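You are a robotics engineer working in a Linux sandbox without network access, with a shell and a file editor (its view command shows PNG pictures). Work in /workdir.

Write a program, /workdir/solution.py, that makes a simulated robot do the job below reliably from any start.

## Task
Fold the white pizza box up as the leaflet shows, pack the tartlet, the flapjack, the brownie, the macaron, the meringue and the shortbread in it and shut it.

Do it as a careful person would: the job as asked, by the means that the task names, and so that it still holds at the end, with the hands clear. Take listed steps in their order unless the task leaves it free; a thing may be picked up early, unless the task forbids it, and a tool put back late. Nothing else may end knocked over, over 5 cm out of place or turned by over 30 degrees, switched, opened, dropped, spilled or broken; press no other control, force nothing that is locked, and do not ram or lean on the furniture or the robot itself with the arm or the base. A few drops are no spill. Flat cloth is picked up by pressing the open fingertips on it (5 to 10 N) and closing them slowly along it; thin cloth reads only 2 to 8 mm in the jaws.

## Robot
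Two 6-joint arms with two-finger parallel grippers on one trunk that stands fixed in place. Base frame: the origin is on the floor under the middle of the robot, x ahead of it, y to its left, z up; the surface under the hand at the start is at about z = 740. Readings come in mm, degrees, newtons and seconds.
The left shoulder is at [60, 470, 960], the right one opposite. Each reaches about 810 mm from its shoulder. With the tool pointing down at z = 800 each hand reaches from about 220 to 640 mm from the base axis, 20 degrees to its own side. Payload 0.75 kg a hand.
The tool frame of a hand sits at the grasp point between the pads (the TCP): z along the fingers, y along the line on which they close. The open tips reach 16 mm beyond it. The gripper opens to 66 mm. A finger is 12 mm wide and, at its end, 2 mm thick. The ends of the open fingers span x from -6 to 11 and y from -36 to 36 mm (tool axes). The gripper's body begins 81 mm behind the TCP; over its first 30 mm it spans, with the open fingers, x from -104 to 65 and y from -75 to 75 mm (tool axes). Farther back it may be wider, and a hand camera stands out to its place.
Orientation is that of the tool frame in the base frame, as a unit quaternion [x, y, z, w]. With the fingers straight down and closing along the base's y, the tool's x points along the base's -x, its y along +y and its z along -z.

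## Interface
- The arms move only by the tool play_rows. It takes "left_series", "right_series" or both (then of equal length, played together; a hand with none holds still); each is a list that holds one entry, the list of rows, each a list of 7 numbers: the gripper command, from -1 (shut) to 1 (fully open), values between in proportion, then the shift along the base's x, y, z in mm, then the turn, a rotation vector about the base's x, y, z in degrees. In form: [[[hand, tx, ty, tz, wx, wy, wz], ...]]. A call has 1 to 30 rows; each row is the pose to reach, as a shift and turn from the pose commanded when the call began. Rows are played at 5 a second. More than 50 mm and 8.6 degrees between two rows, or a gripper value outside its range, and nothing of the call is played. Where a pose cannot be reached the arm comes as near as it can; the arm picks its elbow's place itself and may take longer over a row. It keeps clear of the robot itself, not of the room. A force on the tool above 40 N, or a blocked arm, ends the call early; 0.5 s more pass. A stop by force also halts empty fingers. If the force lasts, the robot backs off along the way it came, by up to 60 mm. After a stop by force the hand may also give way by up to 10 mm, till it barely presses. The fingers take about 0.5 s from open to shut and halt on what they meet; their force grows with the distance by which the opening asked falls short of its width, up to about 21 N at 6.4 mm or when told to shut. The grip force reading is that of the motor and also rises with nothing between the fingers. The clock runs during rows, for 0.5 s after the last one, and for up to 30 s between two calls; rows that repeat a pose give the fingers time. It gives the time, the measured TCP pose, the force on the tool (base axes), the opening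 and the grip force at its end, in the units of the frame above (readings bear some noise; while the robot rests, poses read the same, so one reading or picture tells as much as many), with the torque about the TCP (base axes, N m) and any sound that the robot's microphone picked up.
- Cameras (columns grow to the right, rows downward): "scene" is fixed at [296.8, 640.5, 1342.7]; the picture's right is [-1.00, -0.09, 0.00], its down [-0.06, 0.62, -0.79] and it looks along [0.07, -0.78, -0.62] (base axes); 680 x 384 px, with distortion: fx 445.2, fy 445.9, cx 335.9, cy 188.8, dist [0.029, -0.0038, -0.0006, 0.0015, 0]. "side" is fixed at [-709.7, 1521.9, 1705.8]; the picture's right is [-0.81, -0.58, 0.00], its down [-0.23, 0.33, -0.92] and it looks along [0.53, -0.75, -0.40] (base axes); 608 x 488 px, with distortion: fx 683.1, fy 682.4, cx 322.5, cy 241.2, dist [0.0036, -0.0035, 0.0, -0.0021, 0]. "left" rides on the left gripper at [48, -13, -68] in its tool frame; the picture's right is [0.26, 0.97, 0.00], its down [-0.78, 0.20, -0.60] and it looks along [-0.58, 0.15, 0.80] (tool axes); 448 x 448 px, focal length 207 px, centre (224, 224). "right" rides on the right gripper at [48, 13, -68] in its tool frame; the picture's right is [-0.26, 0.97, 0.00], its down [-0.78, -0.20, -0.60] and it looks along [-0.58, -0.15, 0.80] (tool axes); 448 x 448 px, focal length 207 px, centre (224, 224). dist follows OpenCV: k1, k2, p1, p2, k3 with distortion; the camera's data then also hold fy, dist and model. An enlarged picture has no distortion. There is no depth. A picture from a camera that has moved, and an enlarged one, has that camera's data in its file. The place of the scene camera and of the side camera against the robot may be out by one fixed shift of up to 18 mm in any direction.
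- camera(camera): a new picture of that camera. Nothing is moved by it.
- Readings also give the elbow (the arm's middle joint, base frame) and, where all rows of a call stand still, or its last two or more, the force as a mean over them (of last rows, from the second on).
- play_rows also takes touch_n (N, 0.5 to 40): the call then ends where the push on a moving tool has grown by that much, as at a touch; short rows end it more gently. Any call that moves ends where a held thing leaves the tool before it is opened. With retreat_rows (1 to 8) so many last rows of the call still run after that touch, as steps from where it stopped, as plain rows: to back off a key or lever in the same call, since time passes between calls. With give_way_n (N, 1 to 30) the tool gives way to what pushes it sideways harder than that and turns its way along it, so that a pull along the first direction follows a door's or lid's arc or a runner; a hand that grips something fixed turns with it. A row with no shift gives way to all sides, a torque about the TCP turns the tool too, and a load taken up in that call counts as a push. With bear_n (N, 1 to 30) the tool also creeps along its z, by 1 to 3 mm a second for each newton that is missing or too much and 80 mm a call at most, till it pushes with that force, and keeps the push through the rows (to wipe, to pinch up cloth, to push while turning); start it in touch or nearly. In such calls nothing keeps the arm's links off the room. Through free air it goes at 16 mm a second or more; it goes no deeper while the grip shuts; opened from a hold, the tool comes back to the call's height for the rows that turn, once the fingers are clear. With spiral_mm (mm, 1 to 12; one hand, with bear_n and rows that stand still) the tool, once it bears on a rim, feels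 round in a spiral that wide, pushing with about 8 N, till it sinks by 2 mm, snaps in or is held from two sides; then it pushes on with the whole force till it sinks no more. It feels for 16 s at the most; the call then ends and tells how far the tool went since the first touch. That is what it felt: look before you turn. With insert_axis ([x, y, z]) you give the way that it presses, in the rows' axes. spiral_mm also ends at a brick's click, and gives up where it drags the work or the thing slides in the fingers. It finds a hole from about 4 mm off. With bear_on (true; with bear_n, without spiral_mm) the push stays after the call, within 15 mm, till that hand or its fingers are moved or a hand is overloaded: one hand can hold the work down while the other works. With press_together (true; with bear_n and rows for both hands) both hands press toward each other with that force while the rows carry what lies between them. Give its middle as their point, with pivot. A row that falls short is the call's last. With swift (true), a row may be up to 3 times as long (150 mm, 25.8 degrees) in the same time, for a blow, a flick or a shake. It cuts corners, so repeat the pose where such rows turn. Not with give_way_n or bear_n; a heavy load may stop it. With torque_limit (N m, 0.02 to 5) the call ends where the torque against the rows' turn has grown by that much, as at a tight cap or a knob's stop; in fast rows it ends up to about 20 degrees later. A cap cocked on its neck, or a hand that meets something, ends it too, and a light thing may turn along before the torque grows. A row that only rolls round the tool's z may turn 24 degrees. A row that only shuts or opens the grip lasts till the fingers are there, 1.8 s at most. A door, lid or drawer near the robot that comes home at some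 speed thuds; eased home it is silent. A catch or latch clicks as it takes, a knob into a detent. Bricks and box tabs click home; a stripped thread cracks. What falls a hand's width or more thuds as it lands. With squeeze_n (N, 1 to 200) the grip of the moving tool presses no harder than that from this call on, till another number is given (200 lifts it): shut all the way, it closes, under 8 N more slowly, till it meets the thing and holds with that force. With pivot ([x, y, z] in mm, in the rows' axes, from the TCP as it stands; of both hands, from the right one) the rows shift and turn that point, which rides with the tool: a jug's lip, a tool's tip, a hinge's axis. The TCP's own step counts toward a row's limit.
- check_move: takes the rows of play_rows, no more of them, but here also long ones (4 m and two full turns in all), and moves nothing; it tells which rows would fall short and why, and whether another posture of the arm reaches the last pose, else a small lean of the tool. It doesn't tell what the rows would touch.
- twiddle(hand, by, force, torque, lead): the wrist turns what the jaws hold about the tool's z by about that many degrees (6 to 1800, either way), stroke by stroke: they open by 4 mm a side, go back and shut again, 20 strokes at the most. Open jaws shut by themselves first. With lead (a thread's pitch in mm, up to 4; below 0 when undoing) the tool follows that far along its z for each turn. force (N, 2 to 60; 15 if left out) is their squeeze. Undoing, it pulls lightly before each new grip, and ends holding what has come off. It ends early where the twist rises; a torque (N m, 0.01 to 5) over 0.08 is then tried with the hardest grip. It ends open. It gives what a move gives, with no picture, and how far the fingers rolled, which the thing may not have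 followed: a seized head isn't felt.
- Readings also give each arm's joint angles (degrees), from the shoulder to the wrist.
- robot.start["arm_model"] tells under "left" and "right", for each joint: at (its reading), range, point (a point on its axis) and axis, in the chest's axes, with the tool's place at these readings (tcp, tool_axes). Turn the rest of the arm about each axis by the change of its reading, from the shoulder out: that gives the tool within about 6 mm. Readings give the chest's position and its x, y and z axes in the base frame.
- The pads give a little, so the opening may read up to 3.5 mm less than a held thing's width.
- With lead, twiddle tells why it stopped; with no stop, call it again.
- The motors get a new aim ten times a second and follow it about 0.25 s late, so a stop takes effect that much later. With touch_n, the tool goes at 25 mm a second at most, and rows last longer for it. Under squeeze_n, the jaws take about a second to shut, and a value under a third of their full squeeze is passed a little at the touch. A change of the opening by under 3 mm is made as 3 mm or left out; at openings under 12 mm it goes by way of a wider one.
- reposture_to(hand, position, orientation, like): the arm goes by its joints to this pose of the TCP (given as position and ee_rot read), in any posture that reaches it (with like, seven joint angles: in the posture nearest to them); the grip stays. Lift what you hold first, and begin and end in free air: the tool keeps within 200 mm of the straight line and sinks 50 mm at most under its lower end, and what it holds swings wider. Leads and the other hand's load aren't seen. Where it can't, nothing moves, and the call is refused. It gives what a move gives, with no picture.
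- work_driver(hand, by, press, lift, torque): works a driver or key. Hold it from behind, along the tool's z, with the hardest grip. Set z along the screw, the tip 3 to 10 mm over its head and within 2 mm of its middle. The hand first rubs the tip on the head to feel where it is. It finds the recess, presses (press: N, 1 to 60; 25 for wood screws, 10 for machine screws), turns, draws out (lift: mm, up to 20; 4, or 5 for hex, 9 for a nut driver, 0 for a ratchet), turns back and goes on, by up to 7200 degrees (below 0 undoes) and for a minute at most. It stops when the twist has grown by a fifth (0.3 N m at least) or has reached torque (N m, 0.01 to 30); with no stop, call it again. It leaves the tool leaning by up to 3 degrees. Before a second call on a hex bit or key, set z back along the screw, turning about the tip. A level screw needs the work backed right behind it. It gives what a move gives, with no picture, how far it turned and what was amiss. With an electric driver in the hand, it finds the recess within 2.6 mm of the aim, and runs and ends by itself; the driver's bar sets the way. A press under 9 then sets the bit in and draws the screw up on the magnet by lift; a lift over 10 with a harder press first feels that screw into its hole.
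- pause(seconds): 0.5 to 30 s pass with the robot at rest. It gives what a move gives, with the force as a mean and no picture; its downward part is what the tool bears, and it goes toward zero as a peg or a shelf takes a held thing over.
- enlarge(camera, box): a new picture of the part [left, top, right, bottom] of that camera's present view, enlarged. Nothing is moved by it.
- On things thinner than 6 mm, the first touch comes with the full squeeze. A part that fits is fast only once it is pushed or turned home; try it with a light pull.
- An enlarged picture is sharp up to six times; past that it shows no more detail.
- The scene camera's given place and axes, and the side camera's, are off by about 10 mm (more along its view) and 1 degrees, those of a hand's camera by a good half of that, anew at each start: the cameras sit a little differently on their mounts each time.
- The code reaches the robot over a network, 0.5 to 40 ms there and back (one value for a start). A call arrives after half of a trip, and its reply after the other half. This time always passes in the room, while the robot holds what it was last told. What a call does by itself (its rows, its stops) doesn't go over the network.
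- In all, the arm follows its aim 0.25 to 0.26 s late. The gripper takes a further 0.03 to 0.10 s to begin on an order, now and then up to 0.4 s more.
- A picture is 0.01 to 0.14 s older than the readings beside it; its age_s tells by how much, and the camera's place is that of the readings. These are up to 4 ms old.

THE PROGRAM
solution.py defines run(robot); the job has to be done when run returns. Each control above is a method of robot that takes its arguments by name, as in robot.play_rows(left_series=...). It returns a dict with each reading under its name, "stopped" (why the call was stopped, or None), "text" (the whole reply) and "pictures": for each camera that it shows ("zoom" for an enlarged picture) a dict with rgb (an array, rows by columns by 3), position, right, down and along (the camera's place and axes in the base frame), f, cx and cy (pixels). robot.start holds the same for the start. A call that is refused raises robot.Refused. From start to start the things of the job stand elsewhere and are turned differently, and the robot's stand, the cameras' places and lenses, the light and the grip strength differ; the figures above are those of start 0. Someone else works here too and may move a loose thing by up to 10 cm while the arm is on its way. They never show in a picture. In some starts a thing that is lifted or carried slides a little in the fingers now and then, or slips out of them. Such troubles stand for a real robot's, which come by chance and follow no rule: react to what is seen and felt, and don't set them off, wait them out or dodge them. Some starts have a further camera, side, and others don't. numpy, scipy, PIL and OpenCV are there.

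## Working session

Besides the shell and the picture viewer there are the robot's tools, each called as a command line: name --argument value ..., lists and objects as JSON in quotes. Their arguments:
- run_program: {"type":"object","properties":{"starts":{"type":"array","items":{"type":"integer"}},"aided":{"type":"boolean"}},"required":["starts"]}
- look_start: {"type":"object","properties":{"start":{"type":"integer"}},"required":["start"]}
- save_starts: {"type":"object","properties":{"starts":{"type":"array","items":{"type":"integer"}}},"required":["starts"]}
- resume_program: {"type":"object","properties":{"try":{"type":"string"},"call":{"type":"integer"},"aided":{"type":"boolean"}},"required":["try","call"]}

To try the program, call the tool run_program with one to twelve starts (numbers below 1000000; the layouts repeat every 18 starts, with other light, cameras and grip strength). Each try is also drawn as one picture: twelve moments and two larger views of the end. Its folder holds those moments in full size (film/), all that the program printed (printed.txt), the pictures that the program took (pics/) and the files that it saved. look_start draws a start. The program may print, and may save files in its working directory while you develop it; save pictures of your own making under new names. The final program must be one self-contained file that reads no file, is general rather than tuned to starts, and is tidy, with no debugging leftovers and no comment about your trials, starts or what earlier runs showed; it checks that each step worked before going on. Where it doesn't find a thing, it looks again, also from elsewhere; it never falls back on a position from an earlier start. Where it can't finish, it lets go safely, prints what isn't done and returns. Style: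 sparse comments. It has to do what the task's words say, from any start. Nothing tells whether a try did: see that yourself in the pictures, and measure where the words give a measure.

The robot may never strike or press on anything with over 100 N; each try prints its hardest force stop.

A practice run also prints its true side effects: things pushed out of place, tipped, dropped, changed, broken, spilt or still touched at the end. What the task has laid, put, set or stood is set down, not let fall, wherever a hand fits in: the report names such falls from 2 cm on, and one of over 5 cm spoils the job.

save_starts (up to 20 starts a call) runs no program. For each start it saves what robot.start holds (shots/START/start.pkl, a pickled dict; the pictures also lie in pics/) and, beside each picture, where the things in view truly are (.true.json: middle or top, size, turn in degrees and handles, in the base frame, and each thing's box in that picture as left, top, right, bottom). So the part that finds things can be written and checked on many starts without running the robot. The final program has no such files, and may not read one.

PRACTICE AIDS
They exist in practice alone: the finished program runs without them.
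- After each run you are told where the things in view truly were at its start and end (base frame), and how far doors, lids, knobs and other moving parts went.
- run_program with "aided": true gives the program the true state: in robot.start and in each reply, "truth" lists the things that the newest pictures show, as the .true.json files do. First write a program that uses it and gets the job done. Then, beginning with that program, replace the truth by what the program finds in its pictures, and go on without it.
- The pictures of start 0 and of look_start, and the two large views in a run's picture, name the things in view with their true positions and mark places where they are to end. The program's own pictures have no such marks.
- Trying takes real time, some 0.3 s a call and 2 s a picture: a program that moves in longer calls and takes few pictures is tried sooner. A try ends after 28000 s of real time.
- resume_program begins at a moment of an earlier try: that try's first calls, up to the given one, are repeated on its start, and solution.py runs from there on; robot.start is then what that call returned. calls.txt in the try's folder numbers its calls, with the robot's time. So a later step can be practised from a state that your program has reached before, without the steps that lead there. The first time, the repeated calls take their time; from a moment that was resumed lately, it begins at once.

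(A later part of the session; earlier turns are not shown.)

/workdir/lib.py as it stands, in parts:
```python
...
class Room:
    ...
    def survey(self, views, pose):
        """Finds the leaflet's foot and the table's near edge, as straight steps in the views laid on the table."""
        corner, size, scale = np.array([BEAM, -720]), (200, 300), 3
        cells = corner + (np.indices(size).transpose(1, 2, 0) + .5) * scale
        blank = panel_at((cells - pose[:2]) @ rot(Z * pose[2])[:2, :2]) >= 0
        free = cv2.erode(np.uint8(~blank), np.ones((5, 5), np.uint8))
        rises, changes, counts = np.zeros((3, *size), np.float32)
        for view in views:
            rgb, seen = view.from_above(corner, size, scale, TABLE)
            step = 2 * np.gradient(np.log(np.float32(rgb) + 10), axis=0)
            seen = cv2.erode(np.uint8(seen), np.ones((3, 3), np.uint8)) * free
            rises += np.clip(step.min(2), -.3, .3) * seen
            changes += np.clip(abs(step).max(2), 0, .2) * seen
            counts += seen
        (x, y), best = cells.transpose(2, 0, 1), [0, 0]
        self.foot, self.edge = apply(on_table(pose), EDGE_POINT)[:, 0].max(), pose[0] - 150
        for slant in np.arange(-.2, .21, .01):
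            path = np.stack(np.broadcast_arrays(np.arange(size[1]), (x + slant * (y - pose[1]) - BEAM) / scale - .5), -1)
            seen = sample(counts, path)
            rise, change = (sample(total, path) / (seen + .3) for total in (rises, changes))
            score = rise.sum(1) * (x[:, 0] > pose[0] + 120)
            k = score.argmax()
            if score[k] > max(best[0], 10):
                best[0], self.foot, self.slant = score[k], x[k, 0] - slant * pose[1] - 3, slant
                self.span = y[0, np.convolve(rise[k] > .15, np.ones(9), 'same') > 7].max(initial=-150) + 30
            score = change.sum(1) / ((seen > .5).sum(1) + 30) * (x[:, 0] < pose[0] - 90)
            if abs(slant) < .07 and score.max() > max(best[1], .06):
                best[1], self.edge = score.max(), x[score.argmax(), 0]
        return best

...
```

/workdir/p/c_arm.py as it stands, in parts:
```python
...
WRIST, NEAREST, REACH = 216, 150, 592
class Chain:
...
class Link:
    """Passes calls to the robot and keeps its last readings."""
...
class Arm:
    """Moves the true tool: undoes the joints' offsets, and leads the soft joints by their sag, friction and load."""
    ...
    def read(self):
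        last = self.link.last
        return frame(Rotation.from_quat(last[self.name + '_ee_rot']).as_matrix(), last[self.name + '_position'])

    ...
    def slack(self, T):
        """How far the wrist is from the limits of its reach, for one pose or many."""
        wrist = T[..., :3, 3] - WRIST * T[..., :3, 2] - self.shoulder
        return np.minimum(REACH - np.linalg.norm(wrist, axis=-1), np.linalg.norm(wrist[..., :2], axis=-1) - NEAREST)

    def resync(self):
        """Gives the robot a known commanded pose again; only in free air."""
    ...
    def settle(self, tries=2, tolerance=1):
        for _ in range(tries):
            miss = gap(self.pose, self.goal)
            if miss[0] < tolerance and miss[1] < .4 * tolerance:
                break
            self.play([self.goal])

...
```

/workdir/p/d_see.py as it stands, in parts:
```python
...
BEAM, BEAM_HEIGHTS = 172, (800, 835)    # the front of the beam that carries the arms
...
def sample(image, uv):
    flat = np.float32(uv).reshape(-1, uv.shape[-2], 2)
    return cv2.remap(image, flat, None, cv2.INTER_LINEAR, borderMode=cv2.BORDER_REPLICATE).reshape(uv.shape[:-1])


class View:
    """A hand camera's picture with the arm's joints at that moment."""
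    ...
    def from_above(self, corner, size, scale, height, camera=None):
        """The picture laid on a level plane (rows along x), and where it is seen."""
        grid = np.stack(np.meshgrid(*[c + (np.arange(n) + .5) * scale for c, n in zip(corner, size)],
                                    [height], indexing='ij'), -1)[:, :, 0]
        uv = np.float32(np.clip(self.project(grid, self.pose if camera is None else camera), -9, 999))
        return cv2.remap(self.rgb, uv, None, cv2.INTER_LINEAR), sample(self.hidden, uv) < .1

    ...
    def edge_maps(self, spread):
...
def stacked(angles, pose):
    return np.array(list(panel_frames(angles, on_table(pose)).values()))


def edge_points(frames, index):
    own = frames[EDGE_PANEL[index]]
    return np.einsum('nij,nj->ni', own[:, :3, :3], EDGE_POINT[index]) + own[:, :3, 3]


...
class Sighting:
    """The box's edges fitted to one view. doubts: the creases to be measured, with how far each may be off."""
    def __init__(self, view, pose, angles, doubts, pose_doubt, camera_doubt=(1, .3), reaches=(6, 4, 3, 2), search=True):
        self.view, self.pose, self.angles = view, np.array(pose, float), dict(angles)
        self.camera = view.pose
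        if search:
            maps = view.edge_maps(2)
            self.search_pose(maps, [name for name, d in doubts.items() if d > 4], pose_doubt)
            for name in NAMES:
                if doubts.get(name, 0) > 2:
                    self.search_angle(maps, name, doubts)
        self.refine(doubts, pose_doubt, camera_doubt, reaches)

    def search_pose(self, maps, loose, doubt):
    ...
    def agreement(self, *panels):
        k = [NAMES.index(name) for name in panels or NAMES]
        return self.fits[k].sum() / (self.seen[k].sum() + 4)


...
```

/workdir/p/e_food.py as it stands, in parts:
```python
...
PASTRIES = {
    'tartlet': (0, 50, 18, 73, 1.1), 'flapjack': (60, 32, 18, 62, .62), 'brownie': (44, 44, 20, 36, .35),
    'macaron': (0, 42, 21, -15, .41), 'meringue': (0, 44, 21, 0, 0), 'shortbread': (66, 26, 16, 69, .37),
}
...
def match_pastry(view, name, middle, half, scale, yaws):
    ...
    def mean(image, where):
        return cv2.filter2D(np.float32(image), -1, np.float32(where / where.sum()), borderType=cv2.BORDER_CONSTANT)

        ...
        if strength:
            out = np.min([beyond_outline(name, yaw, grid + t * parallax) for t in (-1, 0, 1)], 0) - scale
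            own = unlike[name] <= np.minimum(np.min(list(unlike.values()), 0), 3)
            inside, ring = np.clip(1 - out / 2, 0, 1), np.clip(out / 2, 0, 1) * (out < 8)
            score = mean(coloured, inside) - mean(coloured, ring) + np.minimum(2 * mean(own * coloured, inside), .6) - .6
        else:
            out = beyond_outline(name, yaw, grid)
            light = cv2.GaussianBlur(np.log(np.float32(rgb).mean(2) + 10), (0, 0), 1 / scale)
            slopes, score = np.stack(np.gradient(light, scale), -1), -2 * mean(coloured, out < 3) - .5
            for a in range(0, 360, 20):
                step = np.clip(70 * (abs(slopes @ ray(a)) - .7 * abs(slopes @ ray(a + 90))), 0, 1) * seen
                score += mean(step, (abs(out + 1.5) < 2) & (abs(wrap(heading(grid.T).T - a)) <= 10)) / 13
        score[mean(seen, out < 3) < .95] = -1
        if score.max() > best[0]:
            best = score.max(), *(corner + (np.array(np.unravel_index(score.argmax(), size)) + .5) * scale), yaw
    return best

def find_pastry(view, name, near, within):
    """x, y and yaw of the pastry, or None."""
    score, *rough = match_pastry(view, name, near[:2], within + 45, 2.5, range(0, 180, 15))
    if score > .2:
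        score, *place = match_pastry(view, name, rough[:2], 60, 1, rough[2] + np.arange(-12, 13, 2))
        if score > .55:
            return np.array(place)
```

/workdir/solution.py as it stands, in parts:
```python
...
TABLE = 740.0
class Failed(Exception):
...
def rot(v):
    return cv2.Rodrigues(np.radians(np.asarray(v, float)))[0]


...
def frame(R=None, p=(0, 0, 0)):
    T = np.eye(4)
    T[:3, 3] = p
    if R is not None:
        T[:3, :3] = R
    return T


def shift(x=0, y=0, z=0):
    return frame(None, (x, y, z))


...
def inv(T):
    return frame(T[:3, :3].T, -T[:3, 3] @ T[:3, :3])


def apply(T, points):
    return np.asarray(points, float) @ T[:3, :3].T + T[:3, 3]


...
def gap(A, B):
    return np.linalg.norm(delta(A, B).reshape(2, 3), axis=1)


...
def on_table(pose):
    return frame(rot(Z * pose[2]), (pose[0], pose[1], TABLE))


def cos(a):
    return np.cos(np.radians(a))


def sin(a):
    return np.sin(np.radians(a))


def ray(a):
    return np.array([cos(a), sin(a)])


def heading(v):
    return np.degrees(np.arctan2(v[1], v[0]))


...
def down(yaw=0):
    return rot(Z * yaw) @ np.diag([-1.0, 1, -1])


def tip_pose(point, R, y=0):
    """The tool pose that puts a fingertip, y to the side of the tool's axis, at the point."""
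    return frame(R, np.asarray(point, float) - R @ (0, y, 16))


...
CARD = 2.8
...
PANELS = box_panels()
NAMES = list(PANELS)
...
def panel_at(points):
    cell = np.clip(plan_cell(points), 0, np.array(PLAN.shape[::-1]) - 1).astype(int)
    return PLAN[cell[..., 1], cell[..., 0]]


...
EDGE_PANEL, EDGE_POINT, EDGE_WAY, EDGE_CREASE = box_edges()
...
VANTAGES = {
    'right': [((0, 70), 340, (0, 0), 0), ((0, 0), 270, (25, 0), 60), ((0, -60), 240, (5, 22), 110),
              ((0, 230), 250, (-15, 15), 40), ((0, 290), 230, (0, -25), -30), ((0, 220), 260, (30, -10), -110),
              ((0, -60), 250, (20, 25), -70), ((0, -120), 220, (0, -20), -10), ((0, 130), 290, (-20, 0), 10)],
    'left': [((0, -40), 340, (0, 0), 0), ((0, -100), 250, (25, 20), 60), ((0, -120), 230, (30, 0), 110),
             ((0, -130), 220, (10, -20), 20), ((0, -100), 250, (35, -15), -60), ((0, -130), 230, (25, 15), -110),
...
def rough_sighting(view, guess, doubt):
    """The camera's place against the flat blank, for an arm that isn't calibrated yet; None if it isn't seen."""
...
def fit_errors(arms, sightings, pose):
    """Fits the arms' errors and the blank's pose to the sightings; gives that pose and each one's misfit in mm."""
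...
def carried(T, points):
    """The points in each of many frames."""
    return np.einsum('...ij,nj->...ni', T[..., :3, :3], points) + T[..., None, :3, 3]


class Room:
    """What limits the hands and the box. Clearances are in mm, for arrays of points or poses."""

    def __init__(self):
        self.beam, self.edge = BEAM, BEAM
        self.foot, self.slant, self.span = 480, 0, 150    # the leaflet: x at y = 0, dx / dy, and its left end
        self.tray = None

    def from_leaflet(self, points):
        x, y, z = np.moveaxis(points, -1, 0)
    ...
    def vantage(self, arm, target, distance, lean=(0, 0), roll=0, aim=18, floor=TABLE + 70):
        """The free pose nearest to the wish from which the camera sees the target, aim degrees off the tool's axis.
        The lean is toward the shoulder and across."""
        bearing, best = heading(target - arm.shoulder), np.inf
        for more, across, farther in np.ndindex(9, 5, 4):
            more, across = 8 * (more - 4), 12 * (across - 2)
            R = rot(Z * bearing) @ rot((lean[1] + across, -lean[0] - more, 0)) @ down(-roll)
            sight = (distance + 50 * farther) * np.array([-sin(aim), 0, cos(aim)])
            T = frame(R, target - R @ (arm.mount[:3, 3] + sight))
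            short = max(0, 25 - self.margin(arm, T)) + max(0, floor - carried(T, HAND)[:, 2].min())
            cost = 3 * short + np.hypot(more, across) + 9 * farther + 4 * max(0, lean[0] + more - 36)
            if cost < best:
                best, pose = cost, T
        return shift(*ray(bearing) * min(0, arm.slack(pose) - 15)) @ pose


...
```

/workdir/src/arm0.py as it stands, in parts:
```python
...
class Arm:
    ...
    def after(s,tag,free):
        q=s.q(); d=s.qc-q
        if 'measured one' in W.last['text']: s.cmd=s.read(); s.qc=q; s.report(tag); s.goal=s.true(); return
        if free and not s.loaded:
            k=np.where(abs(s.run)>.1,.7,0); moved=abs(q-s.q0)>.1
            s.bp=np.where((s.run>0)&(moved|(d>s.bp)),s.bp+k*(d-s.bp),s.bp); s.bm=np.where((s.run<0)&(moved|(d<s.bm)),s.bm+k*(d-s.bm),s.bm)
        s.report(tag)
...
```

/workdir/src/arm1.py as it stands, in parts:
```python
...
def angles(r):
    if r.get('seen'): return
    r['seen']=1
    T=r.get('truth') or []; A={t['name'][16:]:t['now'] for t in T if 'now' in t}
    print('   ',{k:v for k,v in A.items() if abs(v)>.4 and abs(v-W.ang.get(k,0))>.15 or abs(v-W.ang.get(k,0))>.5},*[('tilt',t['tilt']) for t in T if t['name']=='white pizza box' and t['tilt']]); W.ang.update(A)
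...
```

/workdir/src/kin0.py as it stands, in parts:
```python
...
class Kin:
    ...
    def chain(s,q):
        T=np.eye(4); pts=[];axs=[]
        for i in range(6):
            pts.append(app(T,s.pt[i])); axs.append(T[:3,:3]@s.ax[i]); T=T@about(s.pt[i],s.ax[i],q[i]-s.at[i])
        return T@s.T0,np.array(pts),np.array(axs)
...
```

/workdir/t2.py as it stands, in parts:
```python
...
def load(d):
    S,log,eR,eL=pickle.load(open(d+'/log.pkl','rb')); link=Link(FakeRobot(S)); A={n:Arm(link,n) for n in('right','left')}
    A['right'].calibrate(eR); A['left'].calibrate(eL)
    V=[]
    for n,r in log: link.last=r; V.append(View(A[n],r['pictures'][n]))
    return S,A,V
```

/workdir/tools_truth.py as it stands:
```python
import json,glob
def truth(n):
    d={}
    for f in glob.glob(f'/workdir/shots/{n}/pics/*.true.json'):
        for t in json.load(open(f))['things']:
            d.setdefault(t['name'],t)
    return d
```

```bash
cd /workdir; python3 - <<'E'
import re
def sub(f,a,b):
    s=open(f).read(); assert a in s,(f,a); open(f,'w').write(s.replace(a,b))
sub('p/e_food.py',"-2 * mean(coloured, out < 3) - .5","-2 * mean(coloured, out < 3) - .4")
sub('p/e_food.py',"if score > .55:","if score > .63:")
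sub('p/c_arm.py','''        wrist = T[..., :3, 3] - WRIST * T[..., :3, 2] - self.shoulder
        return np.minimum(REACH - np.linalg.norm(wrist, axis=-1), np.linalg.norm(wrist[..., :2], axis=-1) - NEAREST)
''','''        tool = T[..., :3, 2]
        wrist = T[..., :3, 3] - WRIST * tool - self.shoulder
        far, out = np.linalg.norm(wrist, axis=-1), np.linalg.norm(wrist[..., :2], axis=-1)
        forearm = np.arctan2(wrist[..., 2], out) - np.arccos(np.minimum(far / 606, 1))
        bend = np.degrees(np.arccos(np.clip((wrist * tool)[..., :2].sum(-1) / out * np.cos(forearm)
                                            + tool[..., 2] * np.sin(forearm), -1, 1)))
        return np.min([REACH - far, out - NEAREST, 4 * (bend - 12), 4 * (122 - bend)], 0)
''')
sub('p/c_arm.py','"""How far the wrist is from the limits of its reach, for one pose or many."""','"""How far the wrist is from the limits of its reach and of its bend, for one pose or many."""')
sub('p/d_see.py','''            maps = view.edge_maps(2)
            self.search_pose(maps, [name for name, d in doubts.items() if d > 4], pose_doubt)
''','''            loose, maps = [name for name, d in doubts.items() if d > 4], view.edge_maps(2)
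            if pose_doubt[0] > 12:
                self.search_pose(view.edge_maps(4), loose, pose_doubt)
            self.search_pose(maps, loose, np.minimum(pose_doubt, (8, 3)))
''')
E
cat > p/f_room.py <<'E'


# ---------------------------------------------------------------- the room on the table

HAND = np.array([(x, side * y, z) for side in (1, -1) for x, y, z in
                 [(0, 36, 0), (0, 78, -94), (0, 78, -130), (77, 30, -84), (77, 20, -130), (-107, 35, -106),
                  (-107, 20, -155), (-70, 70, -110), (35, 35, -230), (-35, 35, -230)]])


def carried(T, points):
    """The points in each of many frames."""
    return points @ np.swapaxes(T[..., :3, :3], -1, -2) + T[..., None, :3, 3]


class Room:
    """What limits the hands and the box. Clearances are in mm, for arrays of points or poses."""

    def __init__(self, pose):
        blank = apply(on_table(pose), EDGE_POINT)
        self.edge, self.end = blank[:, 0].min(), blank[:, 1].min() - 110    # the table's near edge and right end
        self.foot, self.slant, self.span = pose[0] + 150, 0, 150    # the leaflet: x at y = 0, dx / dy, its left end
        self.tray, self.tray_size = shift(y=1000), 0

    def survey(self, views, pose):
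        """Finds the leaflet's foot and the table's near edge, as straight steps in the views laid on the table."""
        corner, size, scale = np.array([BEAM, -720]), (200, 300), 3
        cells = corner + (np.indices(size).transpose(1, 2, 0) + .5) * scale
        blank = panel_at((cells - pose[:2]) @ rot(Z * pose[2])[:2, :2]) >= 0
        free = cv2.erode(np.uint8(~blank), np.ones((5, 5), np.uint8))
        rises, changes, counts = np.zeros((3, *size), np.float32)
        for view in views:
            rgb, seen = view.from_above(corner, size, scale, TABLE)
            step = 2 * np.gradient(np.log(np.float32(rgb) + 10), axis=0)
            seen = cv2.erode(np.uint8(seen), np.ones((3, 3), np.uint8)) * free
            rises += np.clip(step.min(2), -.3, .3) * seen
            changes += np.clip(abs(step).max(2), 0, .2) * seen
            counts += seen
        (x, y), best = cells.transpose(2, 0, 1), [10, .06]
        reach = apply(on_table(pose), EDGE_POINT)[:, 0]
        self.foot, self.edge = reach.max(), min(reach.min(), BEAM)
        for slant in np.arange(-.2, .21, .01):
            path = np.stack(np.broadcast_arrays(np.arange(size[1]), (x + slant * (y - pose[1]) - BEAM) / scale - .5), -1)
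            seen = sample(counts, path)
            rise, change = (sample(total, path) / (seen + .3) for total in (rises, changes))
            score = rise.sum(1) * (x[:, 0] > pose[0] + 120)
            k = score.argmax()
            if score[k] > best[0]:
                best[0], self.foot, self.slant = score[k], x[k, 0] - slant * pose[1] - 3, slant
                self.span = y[0, np.convolve(rise[k] > .15, np.ones(9), 'same') > 7].max(initial=-150) + 30
            score = change.sum(1) / ((seen > .5).sum(1) + 30) * (x[:, 0] < pose[0] - 90)
            if abs(slant) < .07 and score.max() > best[1]:
                best[1], self.edge = score.max(), min(x[score.argmax(), 0], pose[0] - 130)

    def set_tray(self, places):
        middle, size, yaw = cv2.minAreaRect(np.float32([p[:2] for p in places]))
        self.tray, self.tray_size = on_table((*middle, yaw)), np.array(size) / 2 + 47

    def from_leaflet(self, points):
        x, y, z = np.moveaxis(points, -1, 0)
        return np.maximum(self.foot + self.slant * y + .33 * (z - TABLE) - x, y - self.span)

    def from_beam(self, points):
        return np.maximum(points[..., 0] - BEAM, points[..., 2] - BEAM_HEIGHTS[1] - 10)

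    def from_tray(self, points):
        x, y, z = np.moveaxis(apply(inv(self.tray), points), -1, 0)
        length, width = np.broadcast_to(self.tray_size, 2)
        return np.max([abs(x) - length, abs(y) - width, 3 * (z - 26)], 0)

    def margin(self, arm, T):
        hand = carried(T, HAND)
        from_shoulder = np.linalg.norm((hand - arm.shoulder)[..., :2], axis=-1) - 110
        return np.minimum(arm.slack(T), np.min([self.from_leaflet(hand), self.from_beam(hand), from_shoulder], (0, -1)))

    def work_margin(self, arm, T):
        """The margin, with the fingers also off the tray, and over the table where they press."""
        tips = carried(T, HAND[::10])
        over_table = np.maximum(tips[..., 0] - self.edge + 10, 10 * (tips[..., 2] - TABLE - 10))
        return np.minimum(self.margin(arm, T), np.minimum(over_table, self.from_tray(tips) - 5).min(-1))

    def box_margin(self, boxes, angles):
        index = np.flatnonzero(~EDGE_CREASE | (EDGE_PANEL == 0))[::14]
        points = carried(boxes, apply(shift(z=-TABLE), edge_points(stacked(angles, (0, 0, 0)), index)))
        beam = np.maximum(self.from_beam(points), 3 * (BEAM_HEIGHTS[0] - points[..., 2]))
        free = np.min([self.from_leaflet(points), self.from_tray(points), beam, points[..., 1] - self.end], (0, -1))
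        return np.minimum(free, boxes[..., 0, 3] - self.edge - 35)

    def vantage(self, arm, target, distance, lean=(0, 0), roll=0, aim=18, floor=TABLE + 70):
        """The free pose nearest to the wish from which the camera sees the target, aim degrees off the tool's axis.
        The lean is toward the shoulder and across."""
        bearing, best = heading(target - arm.shoulder), np.inf
        for more, across, farther in np.ndindex(9, 5, 4):
            more, across = 8 * (more - 4), 12 * (across - 2)
            R = rot(Z * bearing) @ rot((lean[1] + across, -lean[0] - more, 0)) @ down(-roll)
            sight = (distance + 50 * farther) * np.array([-sin(aim), 0, cos(aim)])
            T = frame(R, target - R @ (arm.mount[:3, 3] + sight))
            short = max(0, 25 - self.margin(arm, T)) + max(0, floor - carried(T, HAND)[:, 2].min())
            cost = 3 * short + np.hypot(more, across) + 9 * farther + 4 * max(0, lean[0] + more - 36)
            if cost < best:
                best, pose = cost, T
        return shift(*ray(bearing) * min(0, arm.slack(pose) - 15)) @ pose
E
cat > p/g_bench.py <<'E'


# ---------------------------------------------------------------- the bench: both arms and the box

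PARKED = {'left': frame(down(), (300, 330, 1030)), 'right': frame(down(), (310, -480, 1050))}
SEARCH = [frame(rot(-Y * lean) @ down(yaw), (x, y, 1050)) for x, y, yaw, lean in
          [(330, -220, 0, 0), (330, -350, 60, 0), (350, -150, -30, 15), (330, -300, 0, 20)]]
TRAY_VIEWS = [(440, 180, 0), (460, 130, -60), (380, 220, 40), (540, 200, -30), (360, 100, -90), (480, 300, 0)]
ENOUGH, PLENTY = 6, 26    # mm of margin to go on working, and to aim for in placing the box


class Hand:
    """An arm that is moved in the box's frame."""

    def __init__(self, bench, name):
        self.bench, self.arm = bench, Arm(bench.link, name)

    @property
    def pose(self):
        return inv(self.bench.box) @ self.arm.pose

    @property
    def goal(self):
        return inv(self.bench.box) @ self.arm.goal

    def tip(self, finger):
        return apply(self.pose, Y * finger * self.arm.width / 2)

    def roll(self, T):
        return abs(self.arm.roll(self.bench.box @ T))

    def play(self, poses, openings=None, push=(0, 0, 0), **options):
        box = self.bench.box
        return self.arm.play([box @ T for T in poses], openings, np.asarray(push) @ box[:3, :3].T, **options)

    def go(self, T, opening=None, push=(0, 0, 0), **options):
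        box = self.bench.box
        return self.arm.go(box @ T, opening, push=box[:3, :3] @ push, **options)

    def hold(self, rows, opening=None, **options):
        return self.arm.play([self.arm.goal] * rows, opening, **options)

    def clear(self, height=70):
        """Straight up, till all of the hand is that high over the table."""
        short = TABLE + height - apply(self.arm.goal, HAND)[:, 2].min()
        if short > 5:
            self.arm.rise(short, step=25)

    def fly(self, T, opening=None, height=70):
        """To the pose, or to above it if it is low."""
        self.clear(height)
        self.arm.fly(self.bench.box @ shift(z=max(0, height - apply(T, HAND)[:, 2].min())) @ T, opening)

    def land(self, T, opening=None, tries=2):
        self.go(T, opening, step=18)
        self.arm.settle(tries)

    def park(self):
        if gap(self.arm.goal, PARKED[self.arm.name])[0] > 20:
            self.clear(self.bench.height + 30)
            self.arm.fly(PARKED[self.arm.name])

    def back_off(self, opening=None):
        """After a stop: lets go, and leaves along the fingers and upward."""
        for _ in range(3):
            try:
                self.hold(3, opening, squeeze_n=200)
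                self.arm.go(shift(z=25) @ self.arm.goal @ shift(z=-25), step=12)
                self.clear()
                return self.arm.resync()
            except Blocked:
                pass


class Bench:
    def __init__(self, robot):
        self.link = Link(robot)
        self.right, self.left = Hand(self, 'right'), Hand(self, 'left')
        self.angles, self.doubts, self.pastries = dict.fromkeys(NAMES[1:], 0), {}, {}
        self.pose, self.pose_doubt, self.room = np.array([400, -200, 180]), (6, 2), None
        self.seen_at, self.loaded = None, False

    @property
    def box(self):
        return on_table(self.pose)

    @property
    def height(self):
        return edge_points(stacked(self.angles, self.pose), slice(None))[:, 2].max() - TABLE

    def pause(self, seconds):
        self.link('pause', seconds=seconds)

    def find_box(self):
        arm = self.right.arm
        for T in [None] + SEARCH:
            if T is None:
                view = View(arm, self.link.robot.start['pictures']['right'])
            else:
                arm.fly(T)
                view = arm.look()
            sighting = rough_sighting(view, None, 15)
            if sighting and (T is not None or self.room is None):
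                self.pose = fit_errors([arm], [sighting], sighting.pose)[0]
                self.room = Room(self.pose)
                return
        raise Failed('the flat box was not found')

    def calibrate(self):
        """Measures each arm's errors from many views of the flat blank; begins anew if the blank was moved."""
        arms = [self.right.arm, self.left.arm]
        for _ in range(4):
            for arm in arms:
                arm.calibrate(np.zeros(18))
            self.left.park()
            self.find_box()
            sightings = []
            for hand, other, vantages in ((self.right, self.left, VANTAGES['right'][:-1]),
                                          (self.left, self.right, VANTAGES['left']),
                                          (self.right, self.left, VANTAGES['right'][-1:])):
                other.park()
                for k, (point, distance, lean, roll) in enumerate(vantages):
                    try:
                        hand.arm.fly(self.room.vantage(hand.arm, apply(self.box, (*point, 0)), distance, lean, roll),
                                     36 if k % 2 else 66)
                    except Blocked:
                        hand.back_off()
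                    sighting = rough_sighting(hand.arm.look(), self.pose, 15 if k < 3 else 6)
                    if sighting:
                        sightings.append(sighting)
                        self.pose, misfit = fit_errors(arms, sightings, self.pose)
                        if misfit.max() > 25:
                            break
                if not sightings or misfit.max() > 25:
                    break
            else:
                if min(sum(s.view.arm is arm for s in sightings) for arm in arms) > 4 and np.median(misfit) < 6:
                    return self.room.survey([s.view for s in sightings], self.pose)
        raise Failed('the arms could not be calibrated')

    def find_pastries(self, names):
        self.right.park()
        arm, found = self.left.arm, {}
        for x, y, roll in TRAY_VIEWS:
            arm.fly(self.room.vantage(arm, np.array([x, y, TABLE]), 360, roll=roll, aim=12), 66)
            view = arm.look()
            for name in names:
                place = None if name in found else find_pastry(view, name, np.array([460, 180]), 260)
                if place is not None:
                    found[name] = place
            if len(found) == len(names):
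                return self.pastries.update(found)
        raise Failed('not found: ' + ', '.join(set(names) - set(found)))

    def expect(self, name, angle, doubt):
        self.angles[name], self.doubts[name], self.seen_at = angle, doubt, None

    def sight(self, hand):
        """Measures the box's pose and creases with this hand's camera; looks from elsewhere if it isn't seen."""
        for roll in (None, 0, 70, -70):
            if roll is not None:
                hand.clear(self.height + 30)
                hand.arm.fly(self.room.vantage(hand.arm, self.box[:3, 3], 330, roll=roll, floor=TABLE + self.height + 30))
            view = hand.arm.look()
            for doubt in (self.pose_doubt, (42, 7)):
                sighting = Sighting(view, self.pose, self.angles, self.doubts, doubt)
                if sighting.agreement() > .55:
                    self.pose, self.angles, self.pose_doubt = sighting.pose, sighting.angles, (6, 2)
                    self.doubts = {name: max(doubt, 1) for name, doubt in sighting.doubt.items()}
                    self.seen_at = hand.arm.goal
                    return sighting
        raise Failed('the box was lost from sight')

    def ready(self, hand, lookout, needs, wishes=()):
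        """Places the box so that the hands can take the poses needed, and sees it from the lookout."""
        moves = 0
        for _ in range(7):
            if moves < 4 and self.place(needs, wishes):
                moves += 1
            elif self.seen_at is hand.arm.goal and gap(hand.pose, lookout)[0] < 35:
                return
            hand.fly(lookout, height=max(70, self.height + 15))
            self.sight(hand)

    def margin(self, needs, boxes):
        return np.min([self.room.work_margin(hand.arm, boxes @ T) for hand, T in needs], 0)

    def grips(self):
        """Poses in which the right hand can move the box: pinching a side wall, or, without turning, pressing on the base."""
        walls = [tip_pose((x, y, 30), down(-90)) for name, x in (('near wall', 103), ('far wall', -103))
                 if self.angles[name] > 78 for y in (0, -55, 55) if y <= 0 or self.angles['back'] < 20]
        presses = [] if self.loaded else [tip_pose((x, -10, CARD), down(-90)) for x in (0, -35, 35)]
        return [T for T in walls + presses if self.margin([(self.right, T)], self.box) > 0]

    def place(self, needs, wishes):
        """Moves the box if it is needed and helps; tells whether it did."""
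        now = min(self.margin(needs, self.box), self.room.box_margin(self.box, self.angles) + 5)
        grips = self.grips()
        if now > ENOUGH or not grips:
            return False
        poses = np.stack(np.meshgrid(np.arange(240, 570, 10), np.arange(-420, 10, 10),
                                     np.r_[self.pose[2], np.arange(150, 206, 6)], indexing='ij'), -1).reshape(-1, 3)
        boxes = np.array([on_table(pose) for pose in poses])
        turn = abs(poses[:, 2] - self.pose[2])
        held = np.array([np.minimum(self.margin([(self.right, T)], boxes), 20) - (200 * (turn > 0) + 10) * (T[2, 3] < 10)
                         for T in grips])
        margin = np.min([self.margin(needs, boxes), self.room.box_margin(boxes, self.angles), held.max(0) + 20], 0)
        score = np.minimum(margin, PLENTY) - .02 * np.linalg.norm(poses[:, :2] - self.pose[:2], axis=1) - .08 * turn
        if wishes:
            score += .25 * np.clip(self.margin(wishes, boxes), -100, PLENTY)
        for k in np.argsort(-score)[:300]:
            way = np.array([on_table(self.pose + t * (poses[k] - self.pose)) for t in (0, .25, .5, .75, 1)])
            free = self.room.box_margin(way, self.angles)
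            if margin[k] > now + 6 and free.min() > min(free[0], free[-1], 5) - 4:
                self.move_box(grips[held[:, k].argmax()], poses[k])
                return True
        return False

    def move_box(self, grip, target):
        hand, pressing = self.right, grip[2, 3] < 10
        self.left.park()
        hand.fly(shift(z=90) @ grip, 64 if pressing else 36, max(70, self.height + 15))
        if self.seen_at is None or self.pose_doubt[0] > 6:
            self.sight(hand)
            hand.fly(shift(z=90) @ grip)
        way = target - self.pose
        n = int(max(np.linalg.norm(way[:2]) / 12, abs(way[2]) / 2)) + 1
        path = [on_table(self.pose + min(k / n, 1) * way) @ grip for k in range(1, n + 2)]
        try:
            if pressing:
                hand.go(shift(z=8) @ grip, step=18)
                hand.go(grip, push=-14 * Z, hold=1)
                hand.arm.play(path, push=np.r_[6 * way[:2] / np.linalg.norm(way[:2]), -14])
                hand.arm.rise(8, hold=1)
            else:
                hand.land(grip, tries=1)
                hand.hold(4, 0, squeeze_n=200)
                hand.arm.play(path)
                hand.hold(3, 30)
        except Blocked:
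            hand.back_off(36)
        self.pose, self.pose_doubt, self.seen_at = target, (20, 4), None
        hand.clear()
E
cat > p/h_fold.py <<'E'


# ---------------------------------------------------------------- side walls, wings and the lid's flap

# place along the crease, which way round the hand is, its lean, the angle to be reached and how much less will do
FLAPS = {'near wall': (0, 1, 0, 89, 5), 'far wall': (-20, -1, 0, 89, 5), 'near wing': (0, 1, 0, 95, 4),
         'far wing': (0, -1, -15, 95, 4), 'flap': (0, -1, 0, 78.5, 2)}
SET = .585    # the part of a bend that the card keeps
ROLL = 38     # the hand's greatest tilt over a crease


def on_flap(angle, radius):
    """The point of a flap's outer face, across its crease and up."""
    return radius * ray(angle) + CARD / 2 * (ray(angle - 90) + (0, 1))


class Flap:
    """Folds a panel up with one hand: one fingertip holds the card down behind the crease, the other works the panel.
    A stance is that fingertip's x (outward from the crease), the hand's tilt and opening, and its push down and inward."""

    def __init__(self, bench, name):
        self.bench, self.hand, self.name = bench, bench.right, name
        along, self.flip, self.lean, self.target, self.short = FLAPS[name]
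        _, point, way, outline = PANELS[name]
        self.frame = frame(rot(Z * way), (*point, 0)) @ shift(y=along)
        self.length = ((np.array(outline) - point) @ ray(way)).max()
        self.level = self.skew = self.extra = 0
        self.felt_at = None
        self.anchor = -12 if self.length > 44 else -15
        self.lookout = self.pose(-25, 0, 65, 95)
        self.needs = [(self.hand, T) for T in (self.pose(self.anchor, -4, 65), self.pose(self.anchor, ROLL, 45),
                                               self.pose(-40, ROLL, 25), self.lookout)]

    def pose(self, x, tilt, opening, z=CARD):
        lean = self.lean * np.clip(tilt / 25, 0, 1)
        z += self.level + 2.2 * max(0, sin(tilt)) + 5.1 * abs(sin(lean)) * cos(tilt)
        R = rot(-Y * (tilt + self.skew)) @ rot(X * lean) @ down(-90 * self.flip)
        return self.frame @ tip_pose((x, 0, z), R, -self.flip * opening / 2)

    def on_outer_tip(self, x, opening):
        return self.pose(x, -np.degrees(CARD / opening) - 2, opening, CARD + .035 * opening)

    def tip(self, side):
        return apply(inv(self.frame), self.hand.tip(side * self.flip))

    def play(self, stances, shut=False, **options):
        path = []
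        for stance in np.array(stances, float):
            n = int(max(1, *np.ceil(abs(stance - self.stance)[:3] / (8, 6, 8))))
            path += list(np.linspace(self.stance, stance, n + 1)[1:])
            self.stance = stance
        self.hand.play([self.pose(*s[:3]) for s in path], [0 if shut else s[2] for s in path],
                       [self.frame[:3, :3] @ (-s[4], 0, -s[3]) for s in path], finger=-self.flip, **options)

    def press(self, stances, force, inward=0, **options):
        self.play([(*s, force + self.extra, inward) for s in stances], **options)
        self.extra = np.clip(self.extra + .6 * (force - self.hand.arm.force[2]), -6, 14)

    def feel(self):
        """Finds the table's height and slope for this hand by touching it with each fingertip."""
        opening = min(65.5, self.length - self.anchor + 6)
        flat = -np.degrees(CARD / opening)
        self.level, self.skew, self.extra = 0, 0, 3
        self.hand.land(self.pose(self.anchor, flat - 2, opening, 8), opening)
        self.hand.go(self.on_outer_tip(self.anchor, opening), push=-10 * Z, finger=self.flip)
        self.outer_z, self.stance = self.tip(1)[2], np.array([self.anchor, flat - 2, opening, 0, 0])
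        self.play([(self.anchor, flat + 2, opening, 12, 0)])
        self.inner_z = self.tip(-1)[2]
        self.level, self.felt_at = self.inner_z - CARD, self.bench.pose
        self.skew = np.degrees((self.outer_z - self.level) / opening)

    def bite(self):
        """Takes the panel by its cut edge and rolls the hand up."""
        hand, flat, x = self.hand, self.bench.angles[self.name] < 6, self.anchor
        if self.felt_at is None or np.linalg.norm(self.felt_at - self.bench.pose) > 45:
            self.feel()
            hand.arm.rise(6, squeeze_n=200)
        span = self.length - x
        wide, tilt = min(65.5, span + 6), -np.degrees(CARD / span)
        start = self.on_outer_tip(x + span + 5 - wide, wide)
        hand.go(shift(z=6) @ start, wide, step=18, hold=1)
        hand.arm.settle(1, 1.5)
        hand.play([start] * 2 + [self.on_outer_tip(x - d, span) for d in (1, 3, 4)], [wide] * 2 + [span] * 3,
                  np.array([(0, 0, -7)] * 2 + [(-3, 0, -7)] * 3) @ self.frame[:3, :3].T, finger=self.flip)
        x, force, inward = self.tip(-1)[0], 21 if flat else 17, 7 if flat else 5
        self.stance = np.array([x, tilt - 2, span, 8, 2])
        tilt += -.15 if flat else 1.5
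        for _ in range(3):
            self.press([(x, tilt, span)], force - 3, 2)
            outer, inner = self.tip(1)[2] - self.outer_z, self.tip(-1)[2] - self.inner_z
            if not flat or inner < .3 and outer < .25 and abs(hand.arm.force[2] - force + 3) < 5:
                break
            tilt -= np.degrees((outer - inner) / span) + .1 * np.sign(outer - inner) * (max(outer, inner) > .25)
        self.press([(x, tilt, span)] * 4, force - 3, inward / 2, shut=True, squeeze_n=12)
        rolls = ([-2, -1], [0, 1.5, 3], [5, 7, 9], [11, 13, 15], [17, 19, 21], [23, 25])
        for tilts in rolls if flat else np.linspace(2, ROLL, 9).reshape(3, 3):
            width, x, tilt = hand.arm.width, self.tip(-1)[0], self.stance[1]
            if width < (span - 10 if flat else .8):
                break
            self.stance[[0, 2]] = x, width
            self.press([(x - (.6 if flat else 1) * (k + 1) / len(tilts), a,
                         max(width - 14 * (cos(tilt + 4) - cos(a + 4)), min(width, 2.6))) for k, a in enumerate(tilts)],
                       *((force, inward) if width > 8 else (8, 0)), shut=True)
        else:
            self.bench.pause(2)
        self.let_go()

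    def let_go(self):
        x, tilt, width = self.tip(-1)[0], self.stance[1], self.hand.arm.width
        rest, self.stance = self.anchor if width > 20 else -3, np.array([x, tilt, width, 10, 0])
        self.play([(x, tilt, width + 4, 6, 0), (x, tilt, width + 6, 5, 0), (x, .8 * tilt, max(width + 6, 52), 5, 0),
                   ((x + rest) / 2, tilt / 3, 64, 6, 0), (rest, 0, 64, 6, 0), (rest, 0, 64, 6, -2)], squeeze_n=200)
        self.hand.arm.rise(8)

    def overbend(self, top):
        """Bends the standing panel on toward the top angle and holds it there; gives the angle that it aimed at."""
        hand, rest = self.hand, self.bench.angles[self.name]
        x, stances = max(self.length * cos(rest) - 53, -self.length - 12), []
        for angle in np.linspace(rest, top, 12):
            reaches = [on_flap(angle, radius) - (x, 4) for radius in np.arange(self.length - 8, 12, -1)]
            reach = next((d for d in reaches if heading(d) < ROLL and np.linalg.norm(d) > 14), None)
            if reach is not None:
                stances.append((x, heading(reach), min(65, np.linalg.norm(reach))))
                reached = angle
        hand.go(self.pose(x, 15, 65, self.length), 65)
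        hand.land(self.pose(x, 15, 65, 8), tries=1)
        self.stance, self.extra = np.array([x, 15, 65, 0, 0]), 2
        self.press([(x, 15, 65)] * 2, 23)
        for k in range(0, len(stances), 4):
            self.press(stances[k:k + 4], 23)
        self.bench.pause(4)
        x = self.tip(-1)[0]
        self.press([(x, *s[1:]) for s in stances[:1:-1]] + [(x, 20, 65)], 12)
        hand.go(self.pose(x, 20, 65, 10), hold=1)
        hand.go(self.pose(x, 15, 65, self.length + 25), step=18)
        return reached

    def fold(self, wishes=()):
        bench, top = self.bench, (self.target - 1.5) / SET
        for _ in range(16):
            if bench.angles[self.name] > self.target - self.short and bench.doubts[self.name] < 3:
                return
            bench.ready(self.hand, self.lookout, self.needs, wishes)
            angle, reached = bench.angles[self.name], 0
            try:
                if angle < 45:
                    self.bite()
                    bench.expect(self.name, *((8, 8) if angle < 6 else (angle / 2 + 35, 20)))
                else:
                    reached = self.overbend(top)
                    bench.expect(self.name, max(angle, SET * reached), 7)
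            except Blocked:
                self.hand.back_off(66)
                bench.expect(self.name, max(angle, 45), 20)
            bench.pose_doubt = (10, 3)
            self.hand.go(self.lookout, 65)
            bench.sight(self.hand)
            if reached == top:
                top = min(top + np.clip((self.target - bench.angles[self.name]) / SET, 0, 10), 172)
        raise Failed(f'the {self.name} would not stay folded')


# ---------------------------------------------------------------- the ears

class Ear:
    """Folds an ear in: one fingertip holds the card down while the other sweeps round the ear's crease.
    Points are taken from that crease, x outward across the box and y outward along it."""

    def __init__(self, bench, name):
        self.bench, self.hand, self.name = bench, bench.right, name
        self.signs = np.sign(PANELS[name][1])
        self.target = 60 if 'front' in name else 83
        self.flip = 1
        if self.hand.roll(self.pose(np.array([-33, -27]), np.array([-22, 36]))) > 90:
            self.flip = -1

    def pose(self, anchor, tip, z=0, lean=0):
        span = np.linalg.norm(tip - anchor)
        tilt = min(7, np.degrees(5 / span)) if lean else np.interp(span, (9, 30), (3, 7))
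        R = (rot(Z * heading((tip - anchor) * self.signs)) @ rot(-Y * tilt) @ rot(-X * lean * self.signs.prod())
             @ down(-90 * self.flip))
        return tip_pose((*(anchor + (101.5, 103.2)) * self.signs, CARD + z + 5 * sin(lean)), R, -self.flip * span / 2)

    def path(self):
        """The next stroke: the anchor, the other fingertip's points, the hand's lean and the angle that it leaves."""
        rest = self.bench.angles[self.name]
        if rest < 58:
            anchor, first, last, leaves = (np.array([-36, 5]), 25, 84, 38) if rest < 20 else \
                (np.array([-33, -27]), np.interp(rest, (20, 40), (60, 72)), 130, 70)
            ways = ray(np.linspace(first, last, 13)).T
            spans = np.clip(np.hypot(ways @ anchor, 10) - ways @ anchor, 11, 65)
            return anchor, anchor + spans[:, None] * ways, 0, leaves
        points = [12 * ray(rest + 90) + 9 * ray(rest)]
        anchor = np.array([-28, max(-56, points[0][1] - np.sqrt(65 ** 2 - (points[0][0] + 28) ** 2))])
        for angle in np.linspace(rest, 152, 14):
            point = np.interp(angle, (rest, 120), (14, 28)) * ray(angle + 90)
            points.append(point + ray(angle) * (CARD / 2 + 8 * abs(sin(angle - heading(point - anchor)))))
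        return anchor, np.array(points), 10, 90

    @property
    def needs(self):
        anchor, points, lean, _ = self.path()
        return [(self.hand, self.pose(anchor, point, z, lean)) for point, z in
                ((points[0], 0), (points[4], 0), (points[8], 0), (points[-1], 0), (points[0], 70))]

    def stroke(self):
        anchor, points, lean, leaves = self.path()
        hand, poses = self.hand, [self.pose(anchor, point, 0, lean) for point in points]
        spans = np.linalg.norm(points - anchor, axis=1)
        hand.fly(poses[0], spans[0])
        hand.land(shift(z=8) @ poses[0], tries=1)
        hand.play(poses[:1] * 2 + poses + poses[-1:], np.r_[spans[0], spans[0], spans, spans[-1]], -20 * Z, finger=-self.flip)
        self.bench.pause(4)
        back = [*range(len(poses) - 2, 2, -1), 0 if lean else 2]
        hand.play([poses[k] for k in back], spans[back], -10 * Z, finger=-self.flip)
        hand.arm.rise(8)
        return leaves

    def fold(self, wishes=()):
        bench = self.bench
        lookout = self.pose(np.array([-33, -27]), np.array([-22, 36]), 95)
        for _ in range(7):
            if bench.angles[self.name] > self.target and bench.doubts[self.name] < 4:
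                return
            bench.ready(self.hand, lookout, self.needs, wishes)
            try:
                bench.expect(self.name, self.stroke(), 14)
            except Blocked:
                self.hand.back_off(60)
                bench.expect(self.name, 50, 25)
            self.hand.fly(lookout, 65)
            bench.sight(self.hand)
        raise Failed(f'the {self.name} would not stay folded')
E
cat > p/y_run.py <<'E'


# ---------------------------------------------------------------- the job

EARS = ['near front ear', 'far front ear', 'far back ear', 'near back ear']


def look_round(bench):
    bench.calibrate()
    bench.find_pastries(list(PASTRIES))
    bench.room.set_tray(bench.pastries.values())
    bench.left.park()


def raise_sides(bench):
    walls = sorted((Flap(bench, name) for name in ('near wall', 'far wall')), key=lambda wall: -bench.margin(wall.needs, bench.box))
    walls[0].fold(walls[1].needs)
    walls[1].fold([need for name in EARS for need in Ear(bench, name).needs])


def fold_ears(bench):
    for k, name in enumerate(EARS):
        Ear(bench, name).fold([need for later in EARS[k:] for need in Ear(bench, later).needs])


STEPS = [('find the box and the pastries', look_round), ('raise the side walls', raise_sides), ('fold the ears in', fold_ears)]


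def run(robot):
    bench = Bench(robot)
    for k, (_, step) in enumerate(STEPS):
        step(bench)
E
cat > dbg.py <<'E'


# ================================================================ development only
import pickle, time, traceback
np.set_printoptions(suppress=True, linewidth=200, precision=1)
TN = {'right side': 'near wall', 'left side': 'far wall', 'right front ear': 'near front ear', 'left front ear': 'far front ear',
      'right back ear': 'near back ear', 'left back ear': 'far back ear', 'front wall': 'front', 'wall top': 'rim', 'inner wall': 'inner',
      'back wall': 'back', 'lid': 'lid', 'right lid wing': 'near wing', 'left lid wing': 'far wing', 'lid flap': 'flap'}
def short(n): return ''.join(w[0] for w in n.split()) + n.split()[-1][1] if ' ' in n else n
class D: n = 0; snaps = {}; looks = []; bench = None; step = 0; truth = {}; box = None; things = {}; calls = []; tb = None
def say(*a): print(f"#{D.n} {D.bench.link.last.get('time', 0):.0f}s", *a)
def state():
    b = D.bench
    arms = {h.arm.name: {k: v for k, v in h.arm.__dict__.items() if k != 'link'} for h in (b.right, b.left)}
    for a in arms.values(): a['chain'] = a['chain'].__dict__
    rest = {k: v for k, v in b.__dict__.items() if k not in ('link', 'right', 'left', 'room')}
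    return pickle.dumps((D.step, D.n, arms, rest, b.room and b.room.__dict__, {k: v for k, v in b.link.last.items() if k not in ('pictures', 'truth', 'arm_model')}))
def restore(robot, blob):
    D.step, D.n, arms, rest, room, last = pickle.loads(blob)
    b = Bench.__new__(Bench); b.link = Link(robot); b.link.last = last; b.__dict__.update(rest)
    b.room = None
    if room: b.room = Room.__new__(Room); b.room.__dict__.update(room)
    for n, st in arms.items():
        h = Hand.__new__(Hand); h.bench = b; h.arm = Arm.__new__(Arm); h.arm.__dict__.update(st); h.arm.link = b.link
        h.arm.chain = Chain.__new__(Chain); h.arm.chain.__dict__.update(st['chain']); setattr(b, n, h)
    return b
_call = Link.__call__
def call(self, control, **kw):
    D.n += 1; r = _call(self, control, **kw)
    for t in r.get('truth') or []:
        D.things[t['name']] = t
        if 'now' in t: D.truth[TN[t['name'][16:]]] = t['now']
    if 'right_position' in r: D.calls.append((D.n, control, {k: v for k, v in r.items() if k not in ('pictures', 'truth', 'text')}))
    if r.get('stopped'): say('STOP', r['stopped'][:90])
    if 'heard' in r['text']: say([l for l in r['text'].split('\n') if 'heard' in l])
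    if control == 'pause': D.snaps[D.n] = state()
    return r
Link.__call__ = call
_lose = Arm.lose
def lose(self, why):
    if not self.link.last['stopped']: say('LOST', self.name, why, self.goal[:3, 3], self.pose[:3, 3], self.joints, self.planned)
    _lose(self, why)
Arm.lose = lose
_look = Arm.look
def look(self):
    v = _look(self); D.looks.append((D.n, self.name, v.joints, v.width, dict(D.truth), {k: t for k, t in D.things.items() if 'now' not in t})); return v
Arm.look = look
_sight = Bench.sight
def sight(self, hand):
    p0, a0, d0 = self.pose, dict(self.angles), dict(self.doubts); t = time.process_time(); s = _sight(self, hand)
    show = [n for n in self.doubts if d0[n] > 2 or abs(self.angles[n] - D.truth.get(n, self.angles[n])) > 2.5]
    say('see', hand.arm.name[0], self.pose.round().astype(int), 'd', self.pose - p0, 'ag %.2f/%d' % (s.agreement(), s.seen.sum()),
        *['%s %.1f~%.1f(%s)' % (short(n), self.angles[n], s.doubt[n], D.truth.get(n, '')) for n in show]); return s
Bench.sight = sight
_move = Bench.move_box
def move_box(self, grip, target):
    say('MOVE', self.pose.round(), '->', target, 'grip', grip[:3, 3]); _move(self, grip, target)
Bench.move_box = move_box
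def trace(cls, name, after=lambda self, r, *a: ''):
    f = getattr(cls, name)
    def g(self, *a, **k):
        r = f(self, *a, **k); say(' ', name, getattr(self, 'name', ''), after(self, r, *a)); return r
    setattr(cls, name, g)
trace(Flap, 'feel', lambda s, r: 'level %.1f skew %.1f' % (s.level, s.skew))
trace(Flap, 'overbend', lambda s, r, top: 'top %.0f %.0f' % (top, r))
_letgo = Flap.let_go
def let_go(self): say('  bite', self.name, 'tilt %.0f w %.1f x %.1f extra %.0f' % (self.stance[1], self.hand.arm.width, self.tip(-1)[0], self.extra)); _letgo(self)
Flap.let_go = let_go
trace(Bench, 'calibrate', lambda s, r: (s.pose.round(), {k: round(float(v), 2) for k, v in s.room.__dict__.items() if 'tray' not in k}))
def run(robot):
    if RESUME:
        key = lambda r: np.r_[r['right_position'], r['left_position']]
        blob = min(RESUME, key=lambda b: abs(key(pickle.loads(b)[-1]) - key(robot.start)).sum() + abs(pickle.loads(b)[-1]['time'] - robot.start['time']))
        D.bench = restore(robot, blob)
    else:
        D.bench = Bench(robot)
    try:
        if 'main' in globals(): main(D.bench)
        else:
            for D.step in range(D.step, min(LAST, len(STEPS))):
                say('==', STEPS[D.step][0]); STEPS[D.step][1](D.bench)
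            D.step += 1; D.bench.pause(.5); say('end', {short(k): v for k, v in D.truth.items() if abs(v) > 1})
    except Exception:
        say('EXC', traceback.format_exc()[-700:])
    finally:
        pickle.dump((D.snaps, D.looks, D.calls), open('log.pkl', 'wb'))
E
cat > mk.py <<'E'
"""python3 mk.py [last=N] [RUN_startS:CALL ...] [extra.py]  -> solution.py with the development wrapper"""
import sys,glob,pickle
src=''.join(open(f).read() for f in sorted(glob.glob('/workdir/p/[a-y]_*.py')))+open('/workdir/dbg.py').read()
last=99; res=[]
for a in sys.argv[1:]:
    if a.startswith('last='): last=int(a[5:])
    elif a.endswith('.py'): src+=open(a).read()
    else:
        d,c=a.split(':'); sn=pickle.load(open(f'/workdir/runs/{d}/log.pkl','rb'))[0]
        if c[0]=='s': c=min(k for k in sn if pickle.loads(sn[k])[0]>=int(c[1:]))
        c=max(k for k in sn if k<=int(c)); res.append(sn[c]); print(d,'call',c,'step',pickle.loads(sn[c])[0])
src+=f'LAST={last}\nRESUME={res!r}\n'
compile(src,'solution.py','exec'); open('/workdir/solution.py','w').write(src)
E
python3 mk.py && python3 -m pyflakes solution.py 2>/dev/null | head; python3 -c "import solution"
```

```text
(no output)
```

```bash
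cd /workdir; python3 - <<'E'
from tools_truth import truth
for n in range(18):
    T=truth(n); print(n,[(k,t['centre'],t.get('size'),t.get('yaw')) for k,t in T.items() if 'now' not in t and not any(w in k for w in('tartlet','flapj','brown','maca','merin','shortb','pizza box'))], sum(k in T for k in('tartlet','flapjack','brownie','macaron','meringue','shortbread')))
E
```

```text
0 [('small baking tray', [490.0, 171.0, 744.0], [175.0, 270.0, 8.0], -118.0)] 6
1 [('small baking tray', [419.0, 187.0, 744.0], [175.0, 270.0, 8.0], -63.0)] 6
2 [('small baking tray', [562.0, 88.0, 744.0], [175.0, 270.0, 8.0], 124.0)] 6
3 [('small baking tray', [593.0, 199.0, 744.0], [175.0, 270.0, 8.0], 80.0)] 6
4 [('small baking tray', [338.0, 160.0, 744.0], [175.0, 270.0, 8.0], -179.0)] 6
5 [('small baking tray', [495.0, 194.0, 744.0], [175.0, 270.0, 8.0], -117.0)] 6
6 [('small baking tray', [494.0, 83.0, 744.0], [175.0, 270.0, 8.0], 77.0)] 6
7 [('small baking tray', [414.0, 173.0, 744.0], [175.0, 270.0, 8.0], -158.0)] 6
8 [] 6
9 [('small baking tray', [436.0, 89.0, 744.0], [175.0, 270.0, 8.0], 104.0)] 6
10 [('small baking tray', [445.0, 75.0, 744.0], [175.0, 270.0, 8.0], 23.0)] 6
11 [('small baking tray', [413.0, 284.0, 744.0], [175.0, 270.0, 8.0], -20.0)] 6
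12 [('small baking tray', [515.0, 163.0, 744.0], [175.0, 270.0, 8.0], 167.0)] 6
13 [('small baking tray', [441.0, 140.0, 744.0], [175.0, 270.0, 8.0], 98.0)] 6
14 [('small baking tray', [374.0, 190.0, 744.0], [175.0, 270.0, 8.0], 10.0)] 6
15 [('small baking tray', [510.0, 157.0, 744.0], [175.0, 270.0, 8.0], -177.0)] 6
16 [('small baking tray', [377.0, 150.0, 744.0], [175.0, 270.0, 8.0], 168.0)] 6
17 [('small baking tray', [551.0, 225.0, 744.0], [175.0, 270.0, 8.0], 42.0)] 6
```

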